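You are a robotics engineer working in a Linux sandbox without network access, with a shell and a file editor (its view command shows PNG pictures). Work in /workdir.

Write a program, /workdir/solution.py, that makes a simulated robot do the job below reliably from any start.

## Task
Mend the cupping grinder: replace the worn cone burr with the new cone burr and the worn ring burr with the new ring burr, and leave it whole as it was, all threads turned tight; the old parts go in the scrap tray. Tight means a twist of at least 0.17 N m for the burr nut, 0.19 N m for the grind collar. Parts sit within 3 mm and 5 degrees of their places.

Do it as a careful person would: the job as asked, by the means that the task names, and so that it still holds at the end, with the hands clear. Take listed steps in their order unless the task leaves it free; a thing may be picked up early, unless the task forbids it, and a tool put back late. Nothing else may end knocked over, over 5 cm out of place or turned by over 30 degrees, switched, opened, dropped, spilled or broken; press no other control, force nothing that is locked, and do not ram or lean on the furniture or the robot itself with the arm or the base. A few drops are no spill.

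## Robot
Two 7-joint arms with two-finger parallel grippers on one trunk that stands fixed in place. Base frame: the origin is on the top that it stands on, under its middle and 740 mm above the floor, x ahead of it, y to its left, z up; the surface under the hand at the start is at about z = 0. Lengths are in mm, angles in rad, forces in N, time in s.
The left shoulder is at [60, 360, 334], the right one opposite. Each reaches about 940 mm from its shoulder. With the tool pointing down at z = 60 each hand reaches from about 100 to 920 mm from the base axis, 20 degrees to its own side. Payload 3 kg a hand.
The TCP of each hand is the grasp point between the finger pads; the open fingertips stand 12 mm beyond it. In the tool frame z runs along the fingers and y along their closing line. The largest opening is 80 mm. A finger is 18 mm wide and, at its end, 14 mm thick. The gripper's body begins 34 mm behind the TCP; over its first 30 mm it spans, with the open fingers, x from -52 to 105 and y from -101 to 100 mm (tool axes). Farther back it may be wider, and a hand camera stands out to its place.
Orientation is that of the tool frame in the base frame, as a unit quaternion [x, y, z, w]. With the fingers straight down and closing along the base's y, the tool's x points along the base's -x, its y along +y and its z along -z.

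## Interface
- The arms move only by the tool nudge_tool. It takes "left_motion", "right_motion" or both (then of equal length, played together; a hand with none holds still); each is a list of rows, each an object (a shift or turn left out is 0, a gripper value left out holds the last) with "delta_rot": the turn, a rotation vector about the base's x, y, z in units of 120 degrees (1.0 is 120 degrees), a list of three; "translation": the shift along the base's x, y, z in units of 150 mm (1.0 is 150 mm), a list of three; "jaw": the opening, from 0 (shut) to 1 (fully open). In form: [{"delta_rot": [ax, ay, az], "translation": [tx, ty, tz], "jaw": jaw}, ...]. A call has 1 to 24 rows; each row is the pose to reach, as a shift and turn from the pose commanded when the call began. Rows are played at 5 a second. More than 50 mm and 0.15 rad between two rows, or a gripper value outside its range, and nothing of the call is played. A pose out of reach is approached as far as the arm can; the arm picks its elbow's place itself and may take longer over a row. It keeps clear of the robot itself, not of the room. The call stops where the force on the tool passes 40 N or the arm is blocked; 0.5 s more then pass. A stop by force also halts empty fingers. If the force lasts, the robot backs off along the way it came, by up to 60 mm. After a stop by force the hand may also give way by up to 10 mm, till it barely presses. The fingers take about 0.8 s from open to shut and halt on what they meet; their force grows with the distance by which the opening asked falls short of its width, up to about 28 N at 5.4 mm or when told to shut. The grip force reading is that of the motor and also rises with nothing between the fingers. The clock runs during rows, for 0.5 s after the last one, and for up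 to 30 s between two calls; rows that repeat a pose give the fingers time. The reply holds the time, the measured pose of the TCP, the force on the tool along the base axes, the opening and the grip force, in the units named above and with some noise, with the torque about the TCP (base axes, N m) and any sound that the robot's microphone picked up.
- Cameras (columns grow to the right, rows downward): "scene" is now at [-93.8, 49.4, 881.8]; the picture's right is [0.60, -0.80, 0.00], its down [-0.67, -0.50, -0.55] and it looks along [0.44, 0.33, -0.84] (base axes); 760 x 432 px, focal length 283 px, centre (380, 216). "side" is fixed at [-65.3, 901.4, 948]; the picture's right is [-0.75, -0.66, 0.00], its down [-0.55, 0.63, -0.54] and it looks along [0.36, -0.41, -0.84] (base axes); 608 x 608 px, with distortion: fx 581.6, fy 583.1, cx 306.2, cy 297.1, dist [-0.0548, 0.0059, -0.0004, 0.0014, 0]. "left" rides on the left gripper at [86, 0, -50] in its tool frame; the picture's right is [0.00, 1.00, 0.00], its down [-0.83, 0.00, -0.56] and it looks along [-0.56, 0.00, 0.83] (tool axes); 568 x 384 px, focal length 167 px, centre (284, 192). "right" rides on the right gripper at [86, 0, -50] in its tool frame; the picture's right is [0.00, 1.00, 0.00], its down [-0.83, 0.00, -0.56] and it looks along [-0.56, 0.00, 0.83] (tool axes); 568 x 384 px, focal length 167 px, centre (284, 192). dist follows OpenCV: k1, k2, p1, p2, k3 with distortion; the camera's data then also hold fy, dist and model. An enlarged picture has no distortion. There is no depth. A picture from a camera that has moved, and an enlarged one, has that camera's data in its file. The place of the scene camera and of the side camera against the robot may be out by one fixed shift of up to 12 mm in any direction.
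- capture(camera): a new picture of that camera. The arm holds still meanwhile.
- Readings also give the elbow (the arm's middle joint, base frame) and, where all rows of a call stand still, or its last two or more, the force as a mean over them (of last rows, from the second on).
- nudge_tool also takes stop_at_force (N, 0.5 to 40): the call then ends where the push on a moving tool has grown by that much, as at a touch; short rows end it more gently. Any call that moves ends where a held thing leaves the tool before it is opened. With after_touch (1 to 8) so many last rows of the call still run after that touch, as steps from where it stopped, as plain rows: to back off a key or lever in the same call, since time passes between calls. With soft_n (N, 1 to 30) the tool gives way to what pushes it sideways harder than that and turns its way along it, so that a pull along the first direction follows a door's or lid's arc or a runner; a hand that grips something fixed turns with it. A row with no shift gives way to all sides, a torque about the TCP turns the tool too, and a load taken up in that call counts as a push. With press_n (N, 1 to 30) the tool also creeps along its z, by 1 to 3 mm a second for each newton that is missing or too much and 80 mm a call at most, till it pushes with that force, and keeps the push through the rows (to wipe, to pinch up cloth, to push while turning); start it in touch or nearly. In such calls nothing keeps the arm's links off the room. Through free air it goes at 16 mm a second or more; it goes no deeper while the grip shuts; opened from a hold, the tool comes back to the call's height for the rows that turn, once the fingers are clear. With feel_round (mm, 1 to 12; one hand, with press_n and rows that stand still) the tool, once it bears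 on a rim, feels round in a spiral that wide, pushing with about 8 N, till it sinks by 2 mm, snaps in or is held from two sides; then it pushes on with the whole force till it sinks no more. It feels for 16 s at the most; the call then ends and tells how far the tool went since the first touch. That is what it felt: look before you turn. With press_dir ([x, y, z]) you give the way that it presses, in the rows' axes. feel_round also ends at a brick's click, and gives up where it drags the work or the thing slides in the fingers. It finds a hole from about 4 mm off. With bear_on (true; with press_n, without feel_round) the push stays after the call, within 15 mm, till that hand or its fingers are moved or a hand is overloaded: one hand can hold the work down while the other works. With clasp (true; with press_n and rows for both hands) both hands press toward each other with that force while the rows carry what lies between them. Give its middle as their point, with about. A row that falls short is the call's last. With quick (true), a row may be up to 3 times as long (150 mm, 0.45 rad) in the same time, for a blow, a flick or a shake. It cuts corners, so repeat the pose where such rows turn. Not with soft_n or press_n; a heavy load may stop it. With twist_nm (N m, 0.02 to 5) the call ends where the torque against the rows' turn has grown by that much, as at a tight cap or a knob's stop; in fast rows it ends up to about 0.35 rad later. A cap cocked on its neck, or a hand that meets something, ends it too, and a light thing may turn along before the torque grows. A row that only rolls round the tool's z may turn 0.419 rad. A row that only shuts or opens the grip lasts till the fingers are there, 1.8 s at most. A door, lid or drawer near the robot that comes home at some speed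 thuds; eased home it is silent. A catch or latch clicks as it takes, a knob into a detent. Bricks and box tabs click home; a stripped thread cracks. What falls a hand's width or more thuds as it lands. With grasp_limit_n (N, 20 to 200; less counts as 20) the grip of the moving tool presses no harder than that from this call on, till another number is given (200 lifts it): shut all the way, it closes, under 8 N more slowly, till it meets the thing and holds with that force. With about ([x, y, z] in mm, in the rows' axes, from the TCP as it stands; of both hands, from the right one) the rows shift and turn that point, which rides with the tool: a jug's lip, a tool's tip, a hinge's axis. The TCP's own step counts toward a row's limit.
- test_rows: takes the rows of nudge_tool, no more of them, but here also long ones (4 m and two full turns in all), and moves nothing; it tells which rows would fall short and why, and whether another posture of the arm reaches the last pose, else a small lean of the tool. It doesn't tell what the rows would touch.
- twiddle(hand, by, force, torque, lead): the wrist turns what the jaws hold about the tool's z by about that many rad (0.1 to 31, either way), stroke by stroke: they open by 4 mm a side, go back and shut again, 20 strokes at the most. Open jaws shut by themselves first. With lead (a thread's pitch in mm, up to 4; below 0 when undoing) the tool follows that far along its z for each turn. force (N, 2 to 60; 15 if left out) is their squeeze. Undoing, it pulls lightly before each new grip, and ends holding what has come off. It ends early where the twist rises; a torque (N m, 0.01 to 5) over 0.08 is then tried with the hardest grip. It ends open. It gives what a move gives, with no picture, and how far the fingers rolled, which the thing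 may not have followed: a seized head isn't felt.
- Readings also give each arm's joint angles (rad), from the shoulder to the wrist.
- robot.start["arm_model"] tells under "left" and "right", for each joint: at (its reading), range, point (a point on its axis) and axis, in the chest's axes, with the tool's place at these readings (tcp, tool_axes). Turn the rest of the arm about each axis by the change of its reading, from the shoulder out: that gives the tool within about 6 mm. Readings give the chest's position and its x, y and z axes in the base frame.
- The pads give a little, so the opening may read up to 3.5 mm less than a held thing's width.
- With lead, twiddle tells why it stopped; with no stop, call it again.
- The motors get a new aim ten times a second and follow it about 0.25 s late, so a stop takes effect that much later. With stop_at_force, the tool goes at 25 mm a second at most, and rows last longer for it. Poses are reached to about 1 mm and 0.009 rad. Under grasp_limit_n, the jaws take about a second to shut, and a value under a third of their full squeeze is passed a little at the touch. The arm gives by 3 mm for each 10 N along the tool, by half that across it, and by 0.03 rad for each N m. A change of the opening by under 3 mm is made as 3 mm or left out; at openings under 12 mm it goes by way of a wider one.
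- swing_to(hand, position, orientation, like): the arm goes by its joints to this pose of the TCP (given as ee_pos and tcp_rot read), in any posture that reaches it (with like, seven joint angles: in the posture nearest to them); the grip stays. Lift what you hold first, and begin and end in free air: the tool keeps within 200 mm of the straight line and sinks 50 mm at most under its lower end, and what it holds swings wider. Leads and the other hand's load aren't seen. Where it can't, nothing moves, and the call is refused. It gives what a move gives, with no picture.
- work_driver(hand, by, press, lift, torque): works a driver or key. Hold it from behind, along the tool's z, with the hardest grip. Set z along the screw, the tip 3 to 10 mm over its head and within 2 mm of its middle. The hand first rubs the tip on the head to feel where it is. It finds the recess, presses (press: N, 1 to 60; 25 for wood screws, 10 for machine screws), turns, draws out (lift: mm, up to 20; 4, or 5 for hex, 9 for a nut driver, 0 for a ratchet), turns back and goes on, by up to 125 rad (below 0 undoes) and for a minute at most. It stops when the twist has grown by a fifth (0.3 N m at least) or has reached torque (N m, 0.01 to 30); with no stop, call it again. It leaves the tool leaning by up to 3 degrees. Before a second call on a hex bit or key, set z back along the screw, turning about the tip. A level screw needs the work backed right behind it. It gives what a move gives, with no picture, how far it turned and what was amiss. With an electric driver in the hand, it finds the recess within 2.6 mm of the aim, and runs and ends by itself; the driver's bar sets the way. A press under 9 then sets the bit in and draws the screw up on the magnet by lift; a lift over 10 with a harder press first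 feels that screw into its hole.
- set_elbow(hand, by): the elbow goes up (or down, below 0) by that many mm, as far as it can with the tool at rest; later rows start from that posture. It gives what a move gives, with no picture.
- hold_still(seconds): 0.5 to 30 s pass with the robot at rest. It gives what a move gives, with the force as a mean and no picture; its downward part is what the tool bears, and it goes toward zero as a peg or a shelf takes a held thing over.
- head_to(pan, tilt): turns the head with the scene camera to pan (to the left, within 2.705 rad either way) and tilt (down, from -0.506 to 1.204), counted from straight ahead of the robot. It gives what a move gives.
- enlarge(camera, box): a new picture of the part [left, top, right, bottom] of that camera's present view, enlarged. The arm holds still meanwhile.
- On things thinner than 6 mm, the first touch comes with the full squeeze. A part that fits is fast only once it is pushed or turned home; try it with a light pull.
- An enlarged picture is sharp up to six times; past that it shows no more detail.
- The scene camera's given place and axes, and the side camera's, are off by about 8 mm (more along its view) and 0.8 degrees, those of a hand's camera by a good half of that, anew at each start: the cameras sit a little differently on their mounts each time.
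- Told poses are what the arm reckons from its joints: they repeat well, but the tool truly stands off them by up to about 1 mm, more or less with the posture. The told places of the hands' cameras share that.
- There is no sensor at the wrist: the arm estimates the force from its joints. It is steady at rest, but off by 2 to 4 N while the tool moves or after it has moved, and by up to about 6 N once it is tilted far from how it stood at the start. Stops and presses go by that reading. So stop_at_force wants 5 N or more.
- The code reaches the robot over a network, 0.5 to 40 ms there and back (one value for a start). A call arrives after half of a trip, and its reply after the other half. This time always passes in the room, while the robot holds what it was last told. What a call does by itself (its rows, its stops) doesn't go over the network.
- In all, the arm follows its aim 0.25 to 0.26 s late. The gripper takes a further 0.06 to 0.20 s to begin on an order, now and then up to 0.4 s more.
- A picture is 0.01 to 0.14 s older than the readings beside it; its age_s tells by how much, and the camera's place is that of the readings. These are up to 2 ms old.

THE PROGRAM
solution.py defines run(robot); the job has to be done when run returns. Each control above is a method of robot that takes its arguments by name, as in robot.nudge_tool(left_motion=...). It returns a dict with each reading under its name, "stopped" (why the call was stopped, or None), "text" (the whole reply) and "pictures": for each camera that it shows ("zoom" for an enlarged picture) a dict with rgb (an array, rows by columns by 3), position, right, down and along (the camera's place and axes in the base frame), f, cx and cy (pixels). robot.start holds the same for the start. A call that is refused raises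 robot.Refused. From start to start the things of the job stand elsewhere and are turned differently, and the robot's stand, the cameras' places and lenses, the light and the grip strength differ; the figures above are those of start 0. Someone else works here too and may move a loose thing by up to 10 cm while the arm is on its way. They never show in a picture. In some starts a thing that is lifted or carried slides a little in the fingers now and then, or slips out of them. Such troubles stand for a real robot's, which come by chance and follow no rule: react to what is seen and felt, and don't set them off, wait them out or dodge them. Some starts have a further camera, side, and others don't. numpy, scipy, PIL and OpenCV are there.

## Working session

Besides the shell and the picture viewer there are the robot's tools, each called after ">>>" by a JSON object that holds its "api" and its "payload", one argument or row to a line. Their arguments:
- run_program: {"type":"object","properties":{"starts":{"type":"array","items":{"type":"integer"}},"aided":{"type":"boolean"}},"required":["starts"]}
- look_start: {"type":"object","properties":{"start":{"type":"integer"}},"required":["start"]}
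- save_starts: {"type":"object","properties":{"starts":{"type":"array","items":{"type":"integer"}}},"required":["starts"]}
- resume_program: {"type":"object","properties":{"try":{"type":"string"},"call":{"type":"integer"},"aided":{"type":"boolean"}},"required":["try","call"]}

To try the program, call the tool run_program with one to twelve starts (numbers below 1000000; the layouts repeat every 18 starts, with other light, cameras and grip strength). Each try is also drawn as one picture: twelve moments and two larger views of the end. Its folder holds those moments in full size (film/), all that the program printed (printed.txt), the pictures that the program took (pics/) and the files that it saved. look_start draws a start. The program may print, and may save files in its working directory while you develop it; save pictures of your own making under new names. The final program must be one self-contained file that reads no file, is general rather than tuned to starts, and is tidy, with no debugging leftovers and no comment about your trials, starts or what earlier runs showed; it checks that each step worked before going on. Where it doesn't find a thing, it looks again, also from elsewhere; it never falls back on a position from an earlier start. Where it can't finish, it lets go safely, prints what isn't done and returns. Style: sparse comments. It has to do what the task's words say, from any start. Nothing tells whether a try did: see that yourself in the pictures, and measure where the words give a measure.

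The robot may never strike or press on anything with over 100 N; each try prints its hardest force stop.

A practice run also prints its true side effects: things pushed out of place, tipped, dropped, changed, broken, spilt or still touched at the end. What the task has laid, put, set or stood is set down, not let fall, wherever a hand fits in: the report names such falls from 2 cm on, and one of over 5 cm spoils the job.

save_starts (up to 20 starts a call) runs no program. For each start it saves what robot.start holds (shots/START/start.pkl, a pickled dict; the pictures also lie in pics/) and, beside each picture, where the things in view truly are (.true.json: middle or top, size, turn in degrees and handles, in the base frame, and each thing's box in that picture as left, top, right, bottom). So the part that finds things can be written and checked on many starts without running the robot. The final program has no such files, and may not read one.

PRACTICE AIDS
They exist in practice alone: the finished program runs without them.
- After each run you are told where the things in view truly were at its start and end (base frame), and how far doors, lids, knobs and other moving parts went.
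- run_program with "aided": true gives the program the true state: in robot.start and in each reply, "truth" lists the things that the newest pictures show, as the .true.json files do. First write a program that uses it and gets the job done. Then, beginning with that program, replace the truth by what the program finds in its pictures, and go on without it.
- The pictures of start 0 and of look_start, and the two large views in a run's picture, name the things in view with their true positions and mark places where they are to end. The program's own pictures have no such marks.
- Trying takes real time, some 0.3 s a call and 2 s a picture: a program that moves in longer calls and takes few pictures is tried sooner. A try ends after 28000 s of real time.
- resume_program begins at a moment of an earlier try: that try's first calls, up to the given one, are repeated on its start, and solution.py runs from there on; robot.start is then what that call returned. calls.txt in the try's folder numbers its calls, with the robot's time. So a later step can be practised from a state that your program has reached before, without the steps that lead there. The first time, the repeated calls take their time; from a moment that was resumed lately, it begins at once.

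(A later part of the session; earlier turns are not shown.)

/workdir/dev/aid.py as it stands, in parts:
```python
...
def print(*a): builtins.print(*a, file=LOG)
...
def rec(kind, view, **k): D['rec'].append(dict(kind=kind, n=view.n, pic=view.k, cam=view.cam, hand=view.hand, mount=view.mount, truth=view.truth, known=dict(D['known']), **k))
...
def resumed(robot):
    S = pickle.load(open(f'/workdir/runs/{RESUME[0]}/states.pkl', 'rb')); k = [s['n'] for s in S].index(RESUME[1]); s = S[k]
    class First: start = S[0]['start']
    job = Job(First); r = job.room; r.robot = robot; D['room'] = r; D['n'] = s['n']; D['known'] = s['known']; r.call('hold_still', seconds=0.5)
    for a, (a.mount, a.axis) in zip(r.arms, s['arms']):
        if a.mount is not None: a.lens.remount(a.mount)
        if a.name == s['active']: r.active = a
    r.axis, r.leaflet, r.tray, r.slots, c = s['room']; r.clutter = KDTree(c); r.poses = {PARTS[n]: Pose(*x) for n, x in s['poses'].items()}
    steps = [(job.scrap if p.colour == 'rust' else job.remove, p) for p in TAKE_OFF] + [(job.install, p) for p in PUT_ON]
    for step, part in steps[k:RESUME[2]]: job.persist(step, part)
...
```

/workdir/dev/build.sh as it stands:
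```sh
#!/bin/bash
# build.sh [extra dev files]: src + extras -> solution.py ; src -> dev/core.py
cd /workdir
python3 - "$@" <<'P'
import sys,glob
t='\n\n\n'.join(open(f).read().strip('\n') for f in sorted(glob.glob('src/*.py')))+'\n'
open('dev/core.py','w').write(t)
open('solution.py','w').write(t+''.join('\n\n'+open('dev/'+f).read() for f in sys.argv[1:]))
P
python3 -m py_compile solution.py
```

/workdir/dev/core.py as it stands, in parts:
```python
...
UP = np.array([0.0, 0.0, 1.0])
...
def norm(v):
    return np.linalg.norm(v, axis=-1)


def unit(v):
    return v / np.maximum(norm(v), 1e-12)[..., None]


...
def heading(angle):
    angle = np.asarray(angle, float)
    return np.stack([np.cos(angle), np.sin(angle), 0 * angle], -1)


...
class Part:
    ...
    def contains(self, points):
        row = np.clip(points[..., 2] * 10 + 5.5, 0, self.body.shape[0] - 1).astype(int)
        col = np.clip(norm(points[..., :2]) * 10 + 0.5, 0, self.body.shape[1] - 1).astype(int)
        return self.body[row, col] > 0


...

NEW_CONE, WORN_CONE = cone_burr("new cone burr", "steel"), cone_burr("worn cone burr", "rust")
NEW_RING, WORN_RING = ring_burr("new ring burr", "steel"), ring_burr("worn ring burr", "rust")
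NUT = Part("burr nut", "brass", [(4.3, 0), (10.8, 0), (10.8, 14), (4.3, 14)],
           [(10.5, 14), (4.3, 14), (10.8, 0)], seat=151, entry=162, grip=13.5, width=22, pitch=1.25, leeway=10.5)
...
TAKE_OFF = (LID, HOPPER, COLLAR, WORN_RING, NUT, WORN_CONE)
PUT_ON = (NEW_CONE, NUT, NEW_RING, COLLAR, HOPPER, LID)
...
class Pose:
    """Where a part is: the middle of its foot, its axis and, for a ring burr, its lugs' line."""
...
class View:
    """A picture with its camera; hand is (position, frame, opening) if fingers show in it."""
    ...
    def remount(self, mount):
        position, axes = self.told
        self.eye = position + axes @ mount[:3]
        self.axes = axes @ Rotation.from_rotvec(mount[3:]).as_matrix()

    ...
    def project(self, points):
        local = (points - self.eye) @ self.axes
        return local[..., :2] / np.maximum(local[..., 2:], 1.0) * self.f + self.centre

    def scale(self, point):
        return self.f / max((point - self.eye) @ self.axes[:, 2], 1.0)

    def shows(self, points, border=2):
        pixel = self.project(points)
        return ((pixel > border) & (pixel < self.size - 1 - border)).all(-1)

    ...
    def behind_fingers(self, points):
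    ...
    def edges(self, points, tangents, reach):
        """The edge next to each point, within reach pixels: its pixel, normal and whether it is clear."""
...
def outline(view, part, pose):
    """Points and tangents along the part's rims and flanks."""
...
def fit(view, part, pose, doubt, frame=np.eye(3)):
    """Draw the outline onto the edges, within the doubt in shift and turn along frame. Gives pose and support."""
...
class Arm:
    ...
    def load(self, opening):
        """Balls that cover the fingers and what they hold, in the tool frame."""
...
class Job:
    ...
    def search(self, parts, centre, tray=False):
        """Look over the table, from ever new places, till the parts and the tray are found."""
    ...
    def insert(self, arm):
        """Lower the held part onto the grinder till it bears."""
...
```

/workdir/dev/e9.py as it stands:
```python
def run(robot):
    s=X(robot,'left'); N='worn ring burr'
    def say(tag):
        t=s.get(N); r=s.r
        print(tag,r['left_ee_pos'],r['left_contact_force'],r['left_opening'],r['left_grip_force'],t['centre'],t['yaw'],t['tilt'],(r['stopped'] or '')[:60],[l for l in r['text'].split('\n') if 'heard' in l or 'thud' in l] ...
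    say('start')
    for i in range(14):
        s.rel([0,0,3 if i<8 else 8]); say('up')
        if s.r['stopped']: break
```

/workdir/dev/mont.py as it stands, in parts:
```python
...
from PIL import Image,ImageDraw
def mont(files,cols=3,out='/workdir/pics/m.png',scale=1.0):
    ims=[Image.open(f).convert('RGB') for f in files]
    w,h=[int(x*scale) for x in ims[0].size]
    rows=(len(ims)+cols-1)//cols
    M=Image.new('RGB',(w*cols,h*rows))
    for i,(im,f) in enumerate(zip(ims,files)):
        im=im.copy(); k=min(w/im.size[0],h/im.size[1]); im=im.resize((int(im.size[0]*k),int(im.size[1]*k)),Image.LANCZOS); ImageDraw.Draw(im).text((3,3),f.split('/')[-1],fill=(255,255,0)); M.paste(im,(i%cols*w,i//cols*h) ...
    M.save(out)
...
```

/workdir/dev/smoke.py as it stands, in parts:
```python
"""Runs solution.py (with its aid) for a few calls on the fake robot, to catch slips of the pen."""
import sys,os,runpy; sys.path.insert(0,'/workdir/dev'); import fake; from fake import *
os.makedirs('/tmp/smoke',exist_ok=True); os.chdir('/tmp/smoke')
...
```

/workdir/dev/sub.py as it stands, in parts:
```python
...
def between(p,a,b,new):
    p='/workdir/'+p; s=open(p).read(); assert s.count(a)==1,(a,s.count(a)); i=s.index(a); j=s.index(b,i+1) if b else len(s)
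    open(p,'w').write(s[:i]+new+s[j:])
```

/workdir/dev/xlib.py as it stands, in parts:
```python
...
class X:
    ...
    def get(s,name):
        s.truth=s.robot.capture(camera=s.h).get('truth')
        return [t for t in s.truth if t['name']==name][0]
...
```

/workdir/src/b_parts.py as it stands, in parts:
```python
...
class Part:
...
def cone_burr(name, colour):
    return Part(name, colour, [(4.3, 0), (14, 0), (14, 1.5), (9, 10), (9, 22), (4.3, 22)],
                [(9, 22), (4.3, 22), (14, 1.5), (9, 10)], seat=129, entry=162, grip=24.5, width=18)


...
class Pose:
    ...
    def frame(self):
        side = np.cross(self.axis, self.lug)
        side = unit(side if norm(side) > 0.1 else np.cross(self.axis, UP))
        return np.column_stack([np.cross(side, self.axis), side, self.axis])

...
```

```bash
cd /workdir; cat dev/v0.py dev/mont.py dev/sub.py; dev/build.sh aid.py; cat > dev/recs.py <<'E'
import sys,glob,pickle,os,json
sys.path.insert(0,'/workdir/dev')
from core import *
from v0 import load
np.set_printoptions(precision=2,suppress=True,linewidth=200)
PARTS={p.name:p for p in TAKE_OFF+PUT_ON}
def records(pat,kinds=None):
    for d in sorted(glob.glob('/workdir/runs/'+pat)):
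        if not os.path.exists(d+'/rec.pkl'): continue
        files=[f for f in sorted(glob.glob(d+'/pics/*.png'),key=lambda f:int(os.path.basename(f).split('_')[0])) if not os.path.basename(f).startswith('000_')]
        R=pickle.load(open(d+'/rec.pkl','rb')); mounts={r['cam']:r['mount'] for r in R if r['kind']=='mount'}
        for r in R:
            if r['kind']=='mount' or (kinds and r['kind'] not in kinds): continue
            r['run']=os.path.basename(d); r['file']=files[r['pic']-1]; r['cal']=r['mount'] is not None
            r['mount']=mounts.get(r['cam']); r['t']=next((t for t in r['truth'] if t['name']==r.get('part')),None)
            yield r
def view_of(r): return View(load(r['file']),r['mount'],r['hand'])
def true_pose(r):
    p=PARTS[r['part']]; return Pose(np.array(r['t']['centre'],float)-p.height/2*UP,lug=heading(np.radians(r['t']['yaw'])))
def draw(r,view,sets,box=None,gain=None):
    im=load(r['file'])['rgb'].astype(np.float32)
    if box is not None:
        c,rad=box; u=view.project(c); h=rad*view.scale(c); k=380/(2*h)
    else: u=view.size/2; k=1; h=None
    W,H=(380,380) if h else view.size
    M=np.float32([[k,0,W/2-k*u[0]],[0,k,H/2-k*u[1]]]); im=cv2.warpAffine(im,M,(int(W),int(H)),flags=cv2.INTER_CUBIC)
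    im=np.uint8(np.clip(255*(np.clip(im,0,255)/255)**(gain or 0.7),0,255)).copy()
    for pts,col in sets:
        for q in view.project(pts)@M[:,:2].T+M[:,2]: cv2.circle(im,(int(round(q[0]*4)),int(round(q[1]*4))),4,col,-1,cv2.LINE_AA,2)
    cv2.putText(im,f"{r['run'][-2:]} {r['n']}",(3,12),0,0.45,(255,255,0)); return im
def sheet(ims,cols,name='/workdir/pics/m.png'):
    H=max(i.shape[0] for i in ims); W=max(i.shape[1] for i in ims); rows=-(-len(ims)//cols); S=np.zeros((rows*H,cols*W,3),np.uint8)
    for k,i in enumerate(ims): S[k//cols*H:k//cols*H+i.shape[0],k%cols*W:k%cols*W+i.shape[1]]=i
    cv2.imwrite(name,S[...,::-1])
E
cat > dev/t_look.py <<'E'
from recs import *
ims=[]
R=[r for r in records('020_start[34]*',['upright']) if r['t'] and r['half']<=20 and r['cal']]
for name in sys.argv[1:]:
    L=[r for r in R if r['part']==name]; hi=[r for r in L if true_pose(r).foot[2]>100]; lo=[r for r in L if true_pose(r).foot[2]<100]
    for r in hi[:1]+hi[-1:]+lo[:1]+lo[-1:]:
        v=view_of(r); p=PARTS[name]; P=true_pose(r)
        ims.append(draw(r,v,[(outline(v,p,P)[0],(0,255,0))],(P.foot+p.height*0.6*UP,np.hypot(p.radius,p.height/2)*1.2)))
sheet(ims,4)
E
python3 dev/t_look.py "bean hopper" "hopper lid" "grind collar"
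```

```text
import numpy as np, cv2, json, glob
from PIL import Image
from scipy.optimize import least_squares
from scipy.spatial.transform import Rotation as Rot
np.set_printoptions(precision=2, suppress=True, linewidth=160)
def load(f):
    j=json.load(open(f[:-4]+'.json')); j={k:(np.array(v) if isinstance(v,list) else v) for k,v in j.items()}; j['rgb']=np.array(Image.open(f).convert('RGB')); return j
def cam(p,m):
    R=np.array([p['right'],p['down'],p['along']]).T; R=Rot.from_matrix(R).as_matrix()
    return p['position']+R@m[:3], R@Rot.from_rotvec(m[3:6]/100).as_matrix()
def pr(p,m,X):
    c,R=cam(p,m); d=(X-c)@R; return d[...,:2]/d[...,2:]*p['f']+[p['cx']-.5,p['cy']-.5]
def circ(c,r,z,a): return np.stack([c[0]+r*np.cos(a),c[1]+r*np.sin(a),z+0*a],-1)
def edges(p,m,c,r,z,k):
    a=np.linspace(0,2*np.pi,120,endpoint=False); u=pr(p,m,circ(c,r,z,a)); t=pr(p,m,circ(c,r,z,a+.01))-u; n=t[:,::-1]*[1,-1]; n/=np.linalg.norm(n,axis=1)[:,None]
    s=np.arange(-k,k+.1,.5); P=(u[:,None]+s[None,:,None]*n[:,None]).astype(np.float32)
    im=cv2.GaussianBlur(p['rgb'].astype(np.float32),(0,0),1); v=cv2.remap(im,P[...,0],P[...,1],cv2.INTER_LINEAR,borderValue=(np.nan,)*3)
    g=np.nan_to_num(np.linalg.norm(np.gradient(v,axis=1),axis=2)); i=g.argmax(1); ok=(g.max(1)>2.0)&(i>0)&(i<len(s)-1)
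    return a[ok],P[np.arange(120),i][ok],n[ok]
import sys,glob,numpy as np
from PIL import Image,ImageDraw
def mont(files,cols=3,out='/workdir/pics/m.png',scale=1.0):
    ims=[Image.open(f).convert('RGB') for f in files]
    w,h=[int(x*scale) for x in ims[0].size]
    rows=(len(ims)+cols-1)//cols
    M=Image.new('RGB',(w*cols,h*rows))
    for i,(im,f) in enumerate(zip(ims,files)):
        im=im.copy(); k=min(w/im.size[0],h/im.size[1]); im=im.resize((int(im.size[0]*k),int(im.size[1]*k)),Image.LANCZOS); ImageDraw.Draw(im).text((3,3),f.split('/')[-1],fill=(255,255,0)); M.paste(im,(i%cols*w,i//cols*h))
    M.save(out)
if __name__=='__main__':
    mont(sys.argv[3:],int(sys.argv[1]),scale=float(sys.argv[2]))
def sub(p,*pairs):
    p='/workdir/'+p; s=open(p).read()
    for a,b in pairs:
        assert s.count(a)==1,(a,s.count(a)); s=s.replace(a,b)
    open(p,'w').write(s)
def between(p,a,b,new):
    p='/workdir/'+p; s=open(p).read(); assert s.count(a)==1,(a,s.count(a)); i=s.index(a); j=s.index(b,i+1) if b else len(s)
    open(p,'w').write(s[:i]+new+s[j:])
```

View /workdir/pics/m.png

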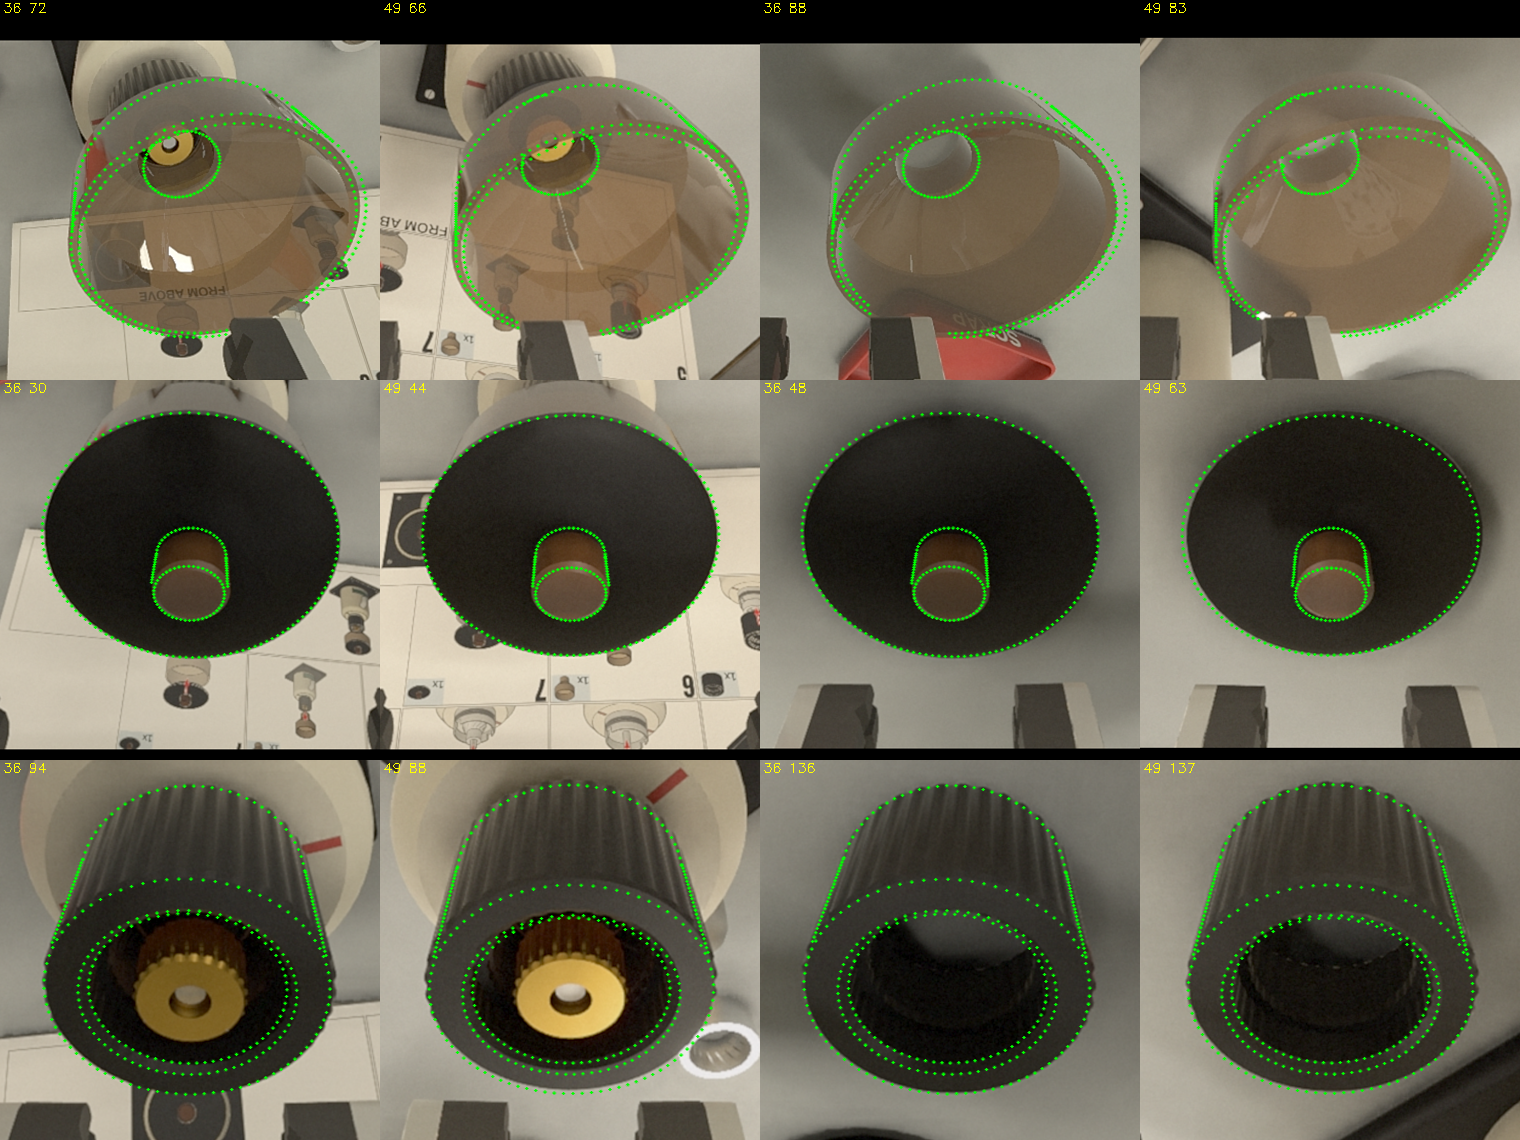

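```bash
cd /workdir; cat > dev/t_ba.py <<'E'
from recs import *
import scipy.sparse as sp, scipy.sparse.linalg as sl
kind=lambda n:n.replace('new ','').replace('worn ','')
RIMS={'cone burr':[(9,22),(4.3,22),(14,1.5),(9,10),(14,0)],'ring burr':[(21.5,22),(16.6,22),(21.5,0.3)],'burr nut':[(10.5,14),(4.3,14),(10.8,0)],
'grind collar':[(28.4,41),(21.8,41),(20,39.4),(28.7,0)],'bean hopper':[(44,84),(41.5,84),(44,56),(16,31),(18.5,0),(41.5,57)],'hopper lid':[(46,10),(11,10),(10,28),(11,27),(46,7)]}
RIMS={k:np.array(v,float) for k,v in RIMS.items()}
R=[r for r in records('020_*',['upright']) if r['t'] and r['half']<=45 and r['mount'] is not None and r['t']['tilt']<1]
print(len(R))
V=[view_of(r) for r in R]
idx={}
def slot(key,n): 
    if key not in idx: idx[key]=np.arange(n)+sum(len(v) for v in idx.values())
    return idx[key]
for r in R:
    k=kind(r['part']); P=true_pose(r); r['P']=P
    r['i']=np.concatenate([slot((r['run'],r['cam']),6),slot((r['run'],r['n']),3),slot(('z',k,P.foot[2]>100),1),slot(k,2*len(RIMS[k]))])
N=sum(len(v) for v in idx.values()); x=np.zeros(N); sig=np.zeros(N)
for key,i in idx.items():
    sig[i]=2 if isinstance(key,str) else (1.0 if key[2] else 0.6) if key[0]=='z' else [1,1,1,.004,.004,.004] if isinstance(key[1],str) else [.6,.6,.35]
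    if not isinstance(key,str) and key[0]=='z' and not key[2]: sig[i]=0.01
def pts(r,v,y,j,a):
    v.remount(r['mount']+y[:6]); d=RIMS[kind(r['part'])]+y[10:].reshape(-1,2)
    return r['P'].foot+y[6:9]+y[9]*UP+d[j,:1]*heading(a)+d[j,1:]*UP
for it,reach in enumerate((1.5,1.0,0.6,0.45,0.4)):
    rows=[];rhs=[];stat={}
    for r,v in zip(R,V):
        p=PARTS[r['part']]; k=kind(r['part']); y=x[r['i']]; n=len(RIMS[k]); j=np.repeat(np.arange(n),48); a=np.tile(np.arange(48)*TURN/48,n)
        X=pts(r,v,y,j,a); P0=Pose(r['P'].foot+y[6:9]+y[9]*UP); L=RIMS[k][j,:1]*heading(a)+RIMS[k][j,1:]*UP
        eye=v.eye-P0.foot; steps=np.geomspace(0.8,2*p.radius+p.height,70)
        ok=~p.contains(L[:,None]+steps[:,None]*unit(eye-L)[:,None]).any(1)&v.shows(X,4)&~v.behind_fingers(X)
        if P0.foot[2]>100 and k in('cone burr','ring burr','bean hopper'): ok&=RIMS[k][j,1]>(11 if k=='ring burr' else 5 if k=='cone burr' else 20)
        j,a,X=j[ok],a[ok],X[ok]
        if len(j)<10: continue
        s=v.scale(X[0]); T,nrm,clear=v.edges(X,heading(a+np.pi/2),max(reach*s,1.2)); u=v.project(X); miss=dot(T-u,nrm)/s
        J=np.column_stack([dot(v.project(pts(r,v,y+1e-5*e,j,a))-u,nrm)/s*1e5 if 0 else dot((lambda Y:v.project(Y))(pts(r,v,y+1e-5*e,j,a))-u,nrm)/s*1e5 for e in np.eye(len(y))])
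        w=np.sqrt(clear/(1+(miss/(0.3*reach))**2))/0.5
        rows.append(sp.csr_matrix(((J*w[:,None]).ravel(),(np.repeat(np.arange(len(j)),len(y)),np.tile(r['i'],len(j)))),shape=(len(j),N))); rhs.append(miss*w)
        for q in range(n): stat.setdefault((r['part'],q),[]).extend((clear&(abs(miss)<0.25))[j==q])
    A=sp.vstack(rows); b=np.concatenate(rhs); H=(A.T@A+sp.diags(sig**-2)).tocsc(); x+=sl.spsolve(H,A.T@b-x/sig**2)
for k in RIMS:
    print(k,[tuple(np.round(d,2).tolist()) for d in RIMS[k]+x[idx[k]].reshape(-1,2)],'seat',x[idx[('z',k,True)]] if ('z',k,True) in idx else '')
    for n in PARTS:
        if kind(n)==k and (n,0) in stat: print('    ',n,[(round(float(np.mean(stat[n,q])),2),len(stat[n,q])) for q in range(len(RIMS[k])) if stat[n,q]])
M=np.array([x[i] for k,i in idx.items() if not isinstance(k,str) and k[0]!='z' and isinstance(k[1],str)])*[1,1,1,100,100,100]; print('mount change',M.mean(0),M.std(0))
D=np.array([x[i] for k,i in idx.items() if not isinstance(k,str) and k[0]!='z' and not isinstance(k[1],str)]); print('view',D.mean(0),D.std(0))
pickle.dump({k:R0['mount']+x[idx[k]] for R0 in R for k in [(R0['run'],R0['cam'])]},open('dev/mounts.pkl','wb'))
E
time python3 dev/t_ba.py
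```

```text
320
cone burr [(9.04, 21.73), (4.27, 21.75), (14.49, 1.52), (8.99, 10.73), (14.47, 1.45)] seat [0.33]
     worn cone burr [(0.69, 768), (0.65, 768), (0.7, 287), (0.65, 401), (0.74, 197)]
     new cone burr [(0.8, 1152), (0.81, 1152), (0.77, 576), (0.86, 601), (0.86, 400)]
ring burr [(21.97, 21.99), (16.87, 22.04), (21.96, 1.55)] seat [0.12]
     worn ring burr [(0.66, 1440), (0.72, 1440), (0.77, 174)]
     new ring burr [(0.56, 528), (0.67, 528), (0.42, 178)]
burr nut [(10.63, 13.84), (4.31, 13.81), (11.17, 0.52)] seat [0.17]
     burr nut [(0.72, 1296), (0.82, 1296), (0.76, 666)]
grind collar [(28.55, 40.61), (21.69, 41.03), (20.27, 39.22), (28.48, -1.22)] seat [0.26]
     grind collar [(0.61, 1235), (0.53, 1248), (0.76, 1248), (0.59, 533)]
bean hopper [(44.48, 84.4), (41.53, 84.55), (44.46, 57.94), (15.92, 29.9), (19.73, -0.52), (41.45, 56.22)] seat [-0.12]
     bean hopper [(0.43, 1307), (0.43, 1300), (0.14, 524), (0.21, 1153), (0.32, 19), (0.11, 823)]
hopper lid [(45.9, 9.9), (11.11, 12.44), (9.43, 28.92), (11.1, 26.23), (45.7, 6.96)] seat [0.07]
     hopper lid [(0.78, 7488), (0.81, 3862), (0.32, 7488), (0.83, 7488), (0.68, 2693)]
mount change [ 0.07  0.33  0.23  0.11 -0.04 -0.04] [0.18 0.24 0.32 0.12 0.07 0.09]
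view [-0.05  0.1   0.  ] [0.45 0.42 0.14]
real	0m9.677s
user	0m7.999s
sys	0m0.837s
```

```bash
cd /workdir; python3 dev/t_look.py "new ring burr" "worn ring burr" "worn cone burr" ; cp pics/m.png pics/m2.png; python3 dev/t_look.py "new cone burr" "burr nut"
```

```text
(no output)
```

```bash
cd /workdir; python3 - <<'E'
from PIL import Image
a=Image.open('pics/m2.png'); b=Image.open('pics/m.png')
M=Image.new('RGB',(1520,1140))
T=lambda im,i,j:im.crop((j*380,i*380,j*380+380,i*380+380))
k=0
for im in (a,b):
    for i in range(im.size[1]//380):
        for j in range(4):
            t=T(im,i,j)
            if t.getbbox() and k<12 and not (im is a and (i*4+j) in (3,7)) and not (im is b and (i*4+j) in (3,)): M.paste(t,(k%4*380,k//4*380)); k+=1
M.save('pics/m3.png')
E
```

```text
(no output)
```

View /workdir/pics/m3.png

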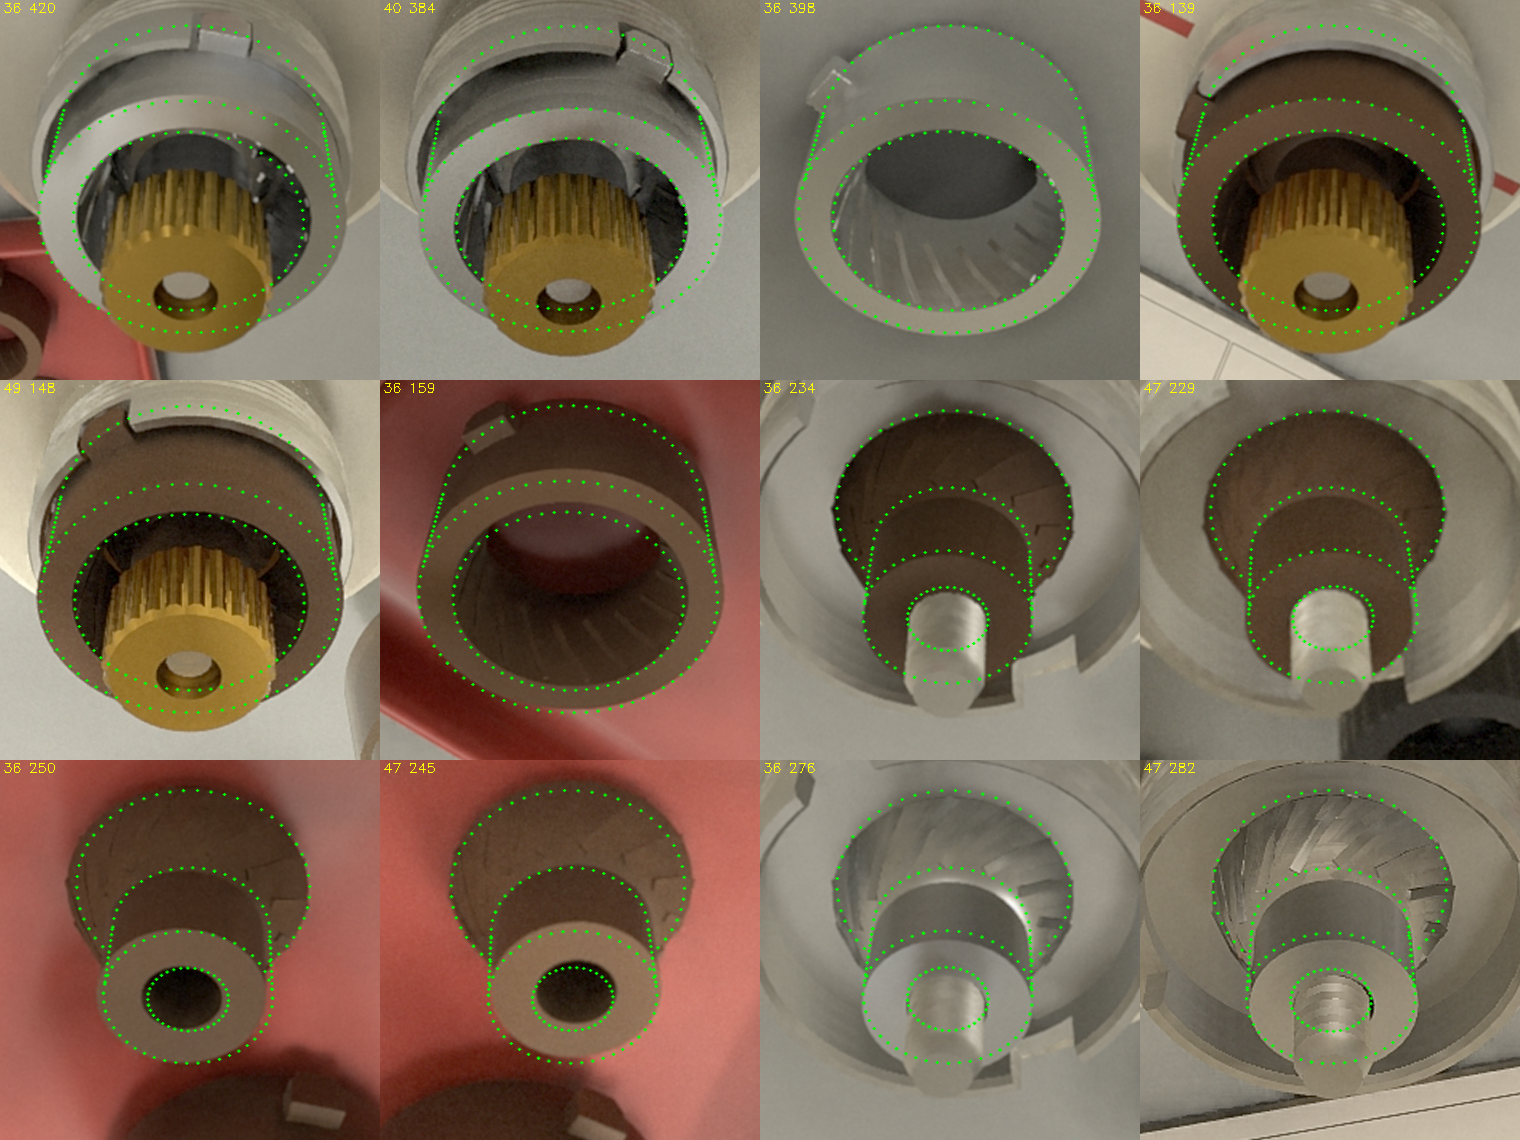

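```bash
cd /workdir; grep -h " held " runs/01[45]*/log.txt runs/020*/log.txt | python3 -c "
import sys,re,numpy as np
for l in sys.stdin:
    m=re.search(r'truth moved=\[(.*?)\].*tilt=(\d+)',l)
    if m and (np.abs(np.array(m[1].split(),float)).max()>1.8 or int(m[2])>2): print(l.rstrip()[:190])
"; grep -h "lugs\|slots\| tray \|leaflet" runs/020*/log.txt | grep "^  V" | cut -c1-120 | awk '{k=$2; c[k]++; if (c[k]<=12) print}' | sort -k2,2 -s
```

```text
  V247 held worn cone burr moved=[0.0 -0.2 0.1] tilt=1.1 (was 0.4) s=0.80 truth moved=[-2.1 0.2 0.4] [413.0, -105.0, 65.0] yaw=98.0 tilt=0 lug=-165
  V248 held worn cone burr moved=[0.5 -0.6 -1.1] tilt=0.9 (was 0.3) s=0.77 truth moved=[-2.2 -0.1 0.3] [217.0, -248.0, 65.0] yaw=120.0 tilt=1 lug=-150
  V255 held new cone burr moved=[-0.6 -0.2 1.2] tilt=1.0 (was 0.1) s=0.42 truth moved=[0.4 1.0 3.9] [320.0, 270.0, 57.0] yaw=-149.0 tilt=0 lug=-0
  V260 held new cone burr moved=[0.1 -1.3 0.0] tilt=0.6 (was 0.1) s=0.78 truth moved=[-2.3 -0.7 -0.2] [358.0, 50.0, 198.0] yaw=-59.0 tilt=0 lug=90
  V55 held hopper lid moved=[-0.1 0.1 2.2] tilt=0.8 (was 0.1) s=0.34 truth moved=[-0.7 -0.4 3.0] [325.0, -29.0, 61.0] yaw=-107.0 tilt=0 lug=-15
  V268 held new cone burr moved=[-2.2 -0.2 1.9] tilt=0.5 (was 0.2) s=0.40 truth moved=[0.5 -0.5 3.7] [307.0, 150.0, 194.0] yaw=-30.0 tilt=1 lug=-45
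  V21 leaflet ('[624.8 434.0 0.0]', -94) [616.0, 431.0, 133.0] yaw=-98.0 tilt=0
  V37 leaflet ('[497.6 -41.0 0.0]', -99) [496.0, -48.0, 133.0] yaw=-94.0 tilt=0
  V38 leaflet ('[636.9 134.9 0.0]', -89) [622.0, 138.0, 133.0] yaw=-97.0 tilt=0
  V37 leaflet ('[612.1 161.2 0.0]', -85) [598.0, 169.0, 133.0] yaw=-87.0 tilt=0
  V36 leaflet ('[596.6 24.5 0.0]', -93) [586.0, 26.0, 133.0] yaw=-97.0 tilt=0
  V36 leaflet ('[517.1 -71.1 0.0]', -84) [508.0, -74.0, 133.0] yaw=-81.0 tilt=0
  V39 leaflet ('[612.8 126.3 0.0]', -95) [600.0, 121.0, 133.0] yaw=-92.0 tilt=0
  V39 leaflet ('[446.9 41.0 0.0]', -87) [444.0, 40.0, 133.0] yaw=-87.0 tilt=0
  V37 leaflet ('[596.0 -38.3 0.0]', -95) [584.0, -42.0, 133.0] yaw=-93.0 tilt=0
  V38 leaflet ('[596.5 -21.8 0.0]', -99) [587.0, -20.0, 133.0] yaw=-94.0 tilt=0
  V29 leaflet ('[523.1 258.7 0.0]', -103) [512.0, 256.0, 133.0] yaw=-99.0 tilt=0
  V39 leaflet ('[528.9 88.0 0.0]', -104) [534.0, 79.0, 133.0] yaw=-106.0 tilt=0
  V159 lugs 139 k=1.1 truth=90.0
  V398 lugs 68 k=1.1 truth=19.0
  V401 lugs 21 k=0.9 truth=19.0
  V147 lugs 144 k=1.0 truth=75.0
  V346 lugs 105 k=1.2 truth=26.0
  V349 lugs 95 k=1.0 truth=26.0
  V364 lugs 136 k=1.0 truth=41.0
  V367 lugs 163 k=1.0 truth=41.0
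  V148 lugs 123 k=1.1 truth=0.0
  V364 lugs 123 k=0.9 truth=123.0
  V366 lugs 73 k=1.0 truth=123.0
  V155 lugs 135 k=1.0 truth=75.0
  V138 slots [ 0. -1. -0.]
  V125 slots [0.06 1.   0.  ]
  V128 slots [ 0.01 -1.   -0.  ]
  V131 slots [0.03 1.   0.  ]
  V132 slots [ 0.04 -1.   -0.  ]
  V133 slots [0.01 1.   0.  ]
  V145 slots [ 0.02 -1.   -0.  ]
  V139 slots [0.05 1.   0.  ]
  V132 slots [0.04 1.   0.  ]
  V128 slots [ 0.02 -1.   -0.  ]
  V141 slots [0.08 1.   0.  ]
  V22 tray None ([320.0, 207.0, 4.0], 107.0)
  V23 tray ('[324.7 206.7 0.0]', 108) ([320.0, 207.0, 4.0], 107.0)
  V38 tray ('[283.0 -189.0 0.0]', 87) ([295.0, -187.0, 4.0], 87.0)
  V39 tray None ([342.0, -199.0, 4.0], 66.0)
  V40 tray ('[343.9 -199.0 0.0]', 67) ([342.0, -199.0, 4.0], 66.0)
  V38 tray None ([392.0, -239.0, 4.0], 116.0)
  V39 tray ('[387.4 -240.2 0.0]', 115) ([392.0, -239.0, 4.0], 116.0)
  V37 tray None ([219.0, -202.0, 4.0], 111.0)
  V38 tray None ([219.0, -202.0, 4.0], 111.0)
  V39 tray None ([219.0, -202.0, 4.0], 111.0)
  V40 tray ('[219.1 -203.7 0.0]', 112) ([219.0, -202.0, 4.0], 111.0)
  V37 tray None ([191.0, -250.0, 4.0], 56.0)
```

```bash
cd /workdir; python3 - <<'E'
import sys; sys.path.insert(0,'dev')
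from sub import *
between('src/b_parts.py','def cone_burr','TAKE_OFF =','''def cone_burr(name, colour):
    return Part(name, colour, [(4.3, 0), (14.4, 0), (14.4, 1.5), (9, 10.7), (9, 22), (4.3, 22)],
                [(9, 22), (4.3, 22), (14.4, 1.5), (9, 10.7), (4.3, 0)], seat=129, entry=162, grip=24.5, width=18)


def ring_burr(name, colour):
    return Part(name, colour, [(16, 0), (22, 0), (22, 22), (16.9, 22), (13, 12)],
                [(22, 22), (16.9, 22), (22, 0.5)], seat=129, entry=165, grip=24.5, width=43.6, lugs=True)


NEW_CONE, WORN_CONE = cone_burr("new cone burr", "steel"), cone_burr("worn cone burr", "rust")
NEW_RING, WORN_RING = ring_burr("new ring burr", "steel"), ring_burr("worn ring burr", "rust")
NUT = Part("burr nut", "brass", [(4.3, 0), (11.1, 0), (11.1, 13.4), (10.6, 14), (4.3, 14)],
           [(10.6, 14), (4.3, 14), (11.1, 0.3), (4.3, 0)], seat=151, entry=162, grip=13.5, width=22, pitch=1.25, leeway=10.5)
COLLAR = Part("grind collar", "black", [(25, 0), (28.8, 0), (28.8, 41), (21.7, 41), (20.3, 39.3), (20.3, 28), (25, 28)],
              [(28.5, 41), (21.7, 41), (20.3, 39.3), (28.8, 0), (25, 0)], seat=123, entry=165, grip=33, width=58, pitch=2.0, leeway=10)
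HOPPER = Part("bean hopper", "amber", [(16, 0), (19.5, 0), (19.5, 29), (44.5, 57), (44.5, 84.4), (41.5, 84.4), (41.5, 57), (16, 30)],
              [(44.5, 84.4), (41.5, 84.4), (44.5, 57), (16, 30), (19.5, 0)], seat=154, entry=165, grip=77, width=3, wall=43)
LID = Part("hopper lid", "black", [(0, 0), (40.5, 0), (40.5, 7), (46, 7), (46, 10), (11.1, 12.4), (11.1, 26.3), (9.8, 28), (0, 28)],
           [(45.9, 10), (11.1, 12.4), (11.1, 26.3), (45.8, 7)], seat=231, entry=238, grip=25.5, width=22)

''')
E
dev/build.sh aid.py; cat > dev/t_lug.py <<'E'
from recs import *
M=pickle.load(open('dev/mounts.pkl','rb'))
ims=[]
R=[r for r in records('020_*',['lugs']) if r['t']]
new=[r for r in R if 'new' in r['part']]; old=[r for r in R if 'worn' in r['part']]
print(len(new),len(old))
for r in new[:6]+old[:2]:
    v=view_of(r); p=PARTS[r['part']]; P=true_pose(r); P=fit(v,p,P,(2,2,0,0,0,0))[0]
    c=np.array([(22,-4,11),(25,-4,11),(25,4,11),(22,4,11),(25,-4,5),(25,4,5)],float); c=np.concatenate([c,c*[-1,-1,1]])
    X=c@P.frame.T+P.foot
    side=min((1,-1),key=lambda s:norm(P.foot+s*24*P.lug-v.eye))
    im=draw(r,v,[],(P.foot+side*22*P.lug+9*UP,15),1).astype(float); im=np.uint8(np.clip((im-np.percentile(im[20:],1))/(np.percentile(im[20:],99)-np.percentile(im[20:],1))*255,0,255))
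    ov=draw(r,v,[(X,(0,255,0))],(P.foot+side*22*P.lug+9*UP,15),1); g=(ov[...,1].astype(int)-ov[...,0])>60; im[g]=(0,255,0); ims.append(im)
sheet(ims,4)
E
python3 dev/t_lug.py
```

```text
8 8
```

View /workdir/pics/m.png

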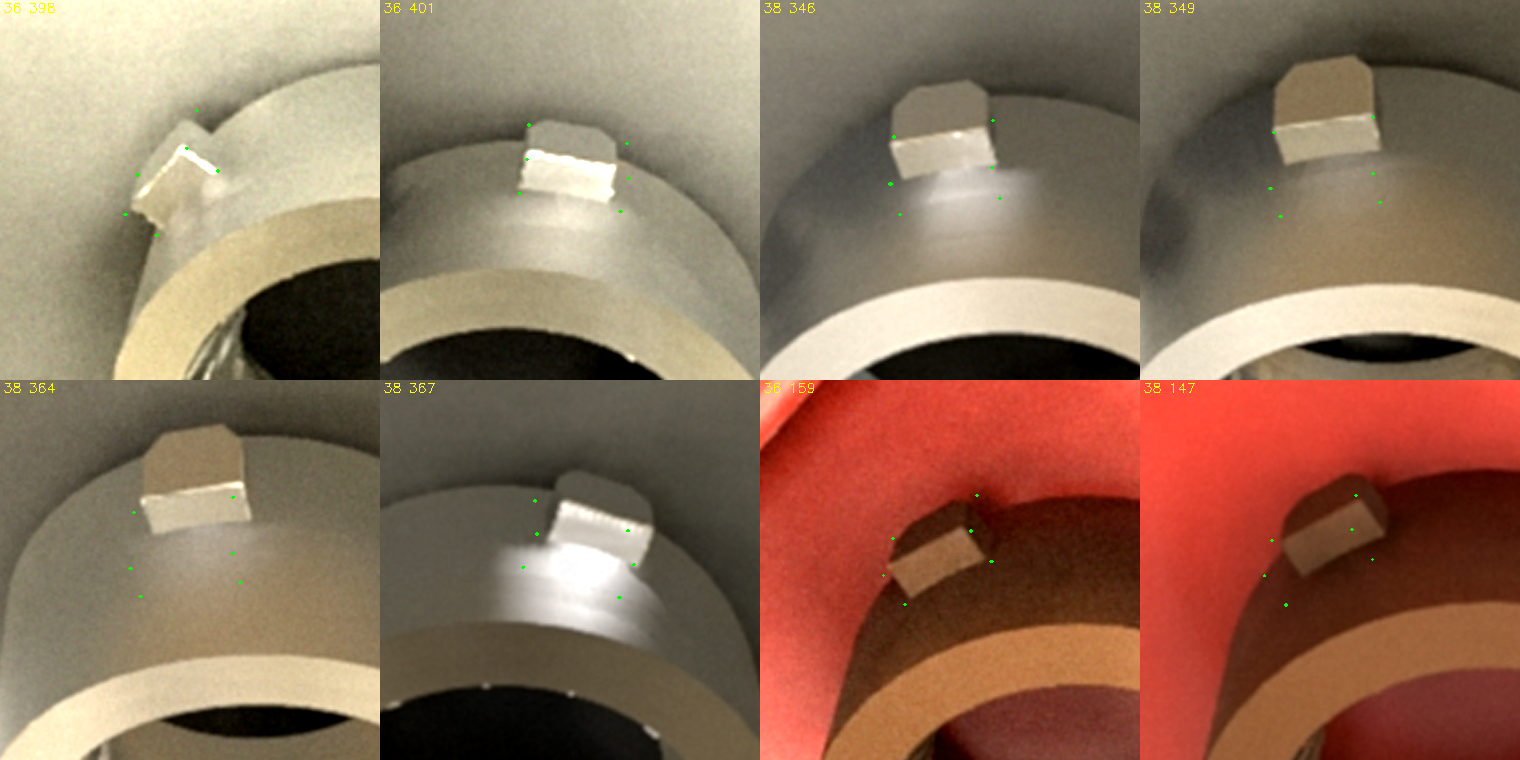

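```bash
cd /workdir; grep -h MOUNT runs/020*/log.txt | cut -c1-150; grep "new ring" runs/020_start38/log.txt | cut -c1-160
```

```text
  MOUNT [3.59 1.35 2.62 0.07 1.18 -0.88] at=[356.41 400.71 231.00] truth=[356.0, 400.0, 245.0] yaw=-90.0 tilt=0 err=0.47 views=[10, 12, 14, 16, 18, 20
  MOUNT [7.72 2.52 6.22 0.11 -2.51 1.82] at=[356.29 399.99 154.00] truth=[356.0, 400.0, 196.0] yaw=-90.0 tilt=0 err=1.32 views=[55, 57, 59, 61, 63, 69
  MOUNT [-0.89 -1.52 5.62 -0.34 1.35 -1.91] at=[305.31 49.45 231.00] truth=[306.0, 50.0, 245.0] yaw=-90.0 tilt=0 err=0.41 views=[11, 13, 15, 17, 19, 2
  MOUNT [-0.57 4.25 4.45 1.87 -0.34 -0.09] at=[305.59 50.58 231.00] truth=[306.0, 50.0, 245.0] yaw=-90.0 tilt=0 err=1.10 views=[26, 28, 30, 32, 34, 36
  MOUNT [-10.50 -3.63 -1.13 -0.00 0.94 -1.19] at=[356.12 99.87 231.00] truth=[356.0, 100.0, 245.0] yaw=-90.0 tilt=0 err=0.45 views=[11, 13, 15, 17, 19
  MOUNT [-2.22 -6.76 -0.50 -0.58 -0.17 -0.29] at=[355.45 100.32 231.00] truth=[356.0, 100.0, 245.0] yaw=-90.0 tilt=0 err=0.45 views=[27, 29, 31, 33, 3
  MOUNT [0.34 -4.50 5.87 -2.81 -0.11 0.08] at=[355.91 100.20 231.00] truth=[356.0, 100.0, 245.0] yaw=-90.0 tilt=0 err=1.41 views=[10, 12, 14, 16, 18, 
  MOUNT [6.25 -1.45 -4.97 -0.24 -1.49 1.48] at=[355.92 99.13 231.00] truth=[356.0, 100.0, 245.0] yaw=-90.0 tilt=0 err=0.47 views=[26, 28, 30, 32, 34, 
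  MOUNT [-3.34 -4.34 -8.04 -0.07 0.26 -2.02] at=[356.21 0.09 231.00] truth=[356.0, 0.0, 245.0] yaw=-90.0 tilt=0 err=0.46 views=[10, 12, 14, 16, 18, 20
  MOUNT [2.37 -2.11 -2.42 0.06 0.16 -0.63] at=[355.54 0.59 231.00] truth=[356.0, 0.0, 245.0] yaw=-90.0 tilt=0 err=0.40 views=[25, 27, 29, 31, 33, 35]
  MOUNT [-7.05 -0.60 4.24 -0.40 0.93 -1.60] at=[305.89 50.70 231.00] truth=[306.0, 50.0, 245.0] yaw=-90.0 tilt=0 err=0.52 views=[10, 12, 14, 16, 18, 2
  MOUNT [-2.43 -1.14 -1.57 -0.36 0.79 -0.27] at=[306.45 49.71 231.00] truth=[306.0, 50.0, 245.0] yaw=-90.0 tilt=0 err=0.50 views=[25, 27, 29, 31, 33, 
  MOUNT [-0.16 -0.46 -2.67 0.66 -0.75 1.13] at=[357.06 199.88 231.00] truth=[356.0, 200.0, 245.0] yaw=-90.0 tilt=0 err=0.47 views=[11, 13, 15, 17, 19,
  MOUNT [-4.46 2.81 -1.59 -0.15 0.62 0.23] at=[355.67 199.67 231.00] truth=[356.0, 200.0, 245.0] yaw=-90.0 tilt=0 err=0.60 views=[28, 30, 32, 34, 36, 
  MOUNT [0.16 -0.93 -2.82 0.29 2.26 -2.19] at=[255.73 50.43 231.00] truth=[256.0, 50.0, 245.0] yaw=-90.0 tilt=0 err=0.59 views=[11, 13, 15, 17, 19, 21
  MOUNT [-2.67 -2.58 -1.40 -1.02 0.57 -1.41] at=[256.42 49.62 231.00] truth=[256.0, 50.0, 245.0] yaw=-90.0 tilt=0 err=0.50 views=[28, 30, 32, 34, 36, 
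  MOUNT [0.95 -1.66 -0.04 1.00 -2.35 4.16] at=[354.93 49.24 231.00] truth=[356.0, 50.0, 245.0] yaw=-90.0 tilt=0 err=0.51 views=[11, 13, 15, 17, 19, 21
  MOUNT [-0.22 -0.05 -0.39 0.08 -0.12 -0.58] at=[356.01 50.33 231.00] truth=[356.0, 50.0, 245.0] yaw=-90.0 tilt=0 err=0.61 views=[26, 28, 30, 32, 34, 
  MOUNT [-1.51 0.67 10.25 -0.63 -0.69 -0.04] at=[355.83 100.65 231.00] truth=[356.0, 100.0, 245.0] yaw=-90.0 tilt=0 err=0.42 views=[11, 13, 15, 17, 19
  MOUNT [-0.18 3.83 -1.18 0.40 -1.25 2.23] at=[356.31 100.81 231.00] truth=[356.0, 100.0, 245.0] yaw=-90.0 tilt=0 err=0.53 views=[27, 29, 31, 33, 35, 
  MOUNT [-3.86 0.19 1.46 -0.16 -0.11 -0.19] at=[305.73 350.50 231.00] truth=[306.0, 350.0, 245.0] yaw=-90.0 tilt=0 err=0.63 views=[13, 16, 20, 22, 25,
  MOUNT [-0.94 -5.14 8.52 0.67 1.78 -1.13] at=[48.96 660.65 0.00] truth=[50.0, 661.0, 11.0] yaw=-1.0 tilt=0 err=0.51 views=[254, 256, 258, 260, 263, 2
  MOUNT [2.55 -2.92 -0.81 -0.08 0.58 -0.28] at=[304.58 150.00 231.00] truth=[306.0, 150.0, 245.0] yaw=-90.0 tilt=0 err=0.45 views=[11, 13, 15, 17, 19,
  MOUNT [-0.70 1.10 -0.32 0.40 0.26 -0.02] at=[306.21 149.82 231.00] truth=[306.0, 150.0, 245.0] yaw=-90.0 tilt=0 err=1.55 views=[28, 30, 32, 34, 36, 
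  V38 new ring burr half=280 got=None truth=[195.0, 332.0, 11.0] yaw=26.0 tilt=0 err=
  V39 new ring burr half=280 got=None truth=[195.0, 332.0, 11.0] yaw=26.0 tilt=0 err=
  V40 new ring burr half=280 got=None truth=[195.0, 332.0, 11.0] yaw=26.0 tilt=0 err=
  V41 new ring burr half=280 got=None truth=[195.0, 332.0, 11.0] yaw=26.0 tilt=0 err=
install ['new ring burr'] #326 real=644 cpu=21
take ['new ring burr', ''] #326 real=644 cpu=21
  V346 new ring burr half=20 got=None truth=[195.0, 332.0, 11.0] yaw=26.0 tilt=0 err=
  V349 new ring burr half=20 got=[198.1 334.5 0.0] truth=[195.0, 332.0, 11.0] yaw=26.0 tilt=0 err=[3.1 2.5 0.0]
  V355 held new ring burr moved=[3.1 0.2 -3.5] tilt=2.8 (was 0.1) s=0.53 truth moved=[0.3 0.3 0.2] [195.0, 331.0, 60.0] yaw=26.0 tilt=1 lug=26
  V358 held new ring burr moved=[0.9 -0.3 -0.9] tilt=1.0 (was 0.1) s=0.48 truth moved=[-0.9 -0.0 -0.1] [305.0, 170.0, 61.0] yaw=42.0 tilt=0 lug=41
  V364 new ring burr half=20 got=None truth=[306.0, 171.0, 11.0] yaw=41.0 tilt=0 err=
take ['new ring burr', ''] #364 real=709 cpu=28
  V367 new ring burr half=20 got=None truth=[306.0, 171.0, 11.0] yaw=41.0 tilt=0 err=
  V374 held new ring burr moved=[2.6 -0.1 -2.5] tilt=2.5 (was 0.0) s=0.49 truth moved=[-0.2 -0.1 -0.2] [305.0, 170.0, 61.0] yaw=41.0 tilt=0 lug=41
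  V377 held new ring burr moved=[-0.5 0.1 0.0] tilt=4.3 (was 0.1) s=0.44 truth moved=[-0.2 -0.2 -0.1] [306.0, 51.0, 201.0] yaw=-90.0 tilt=0 lug=-90
  V385 new ring burr half=20 got=None truth=[306.0, 51.0, 140.0] yaw=-90.0 tilt=0 err=
```

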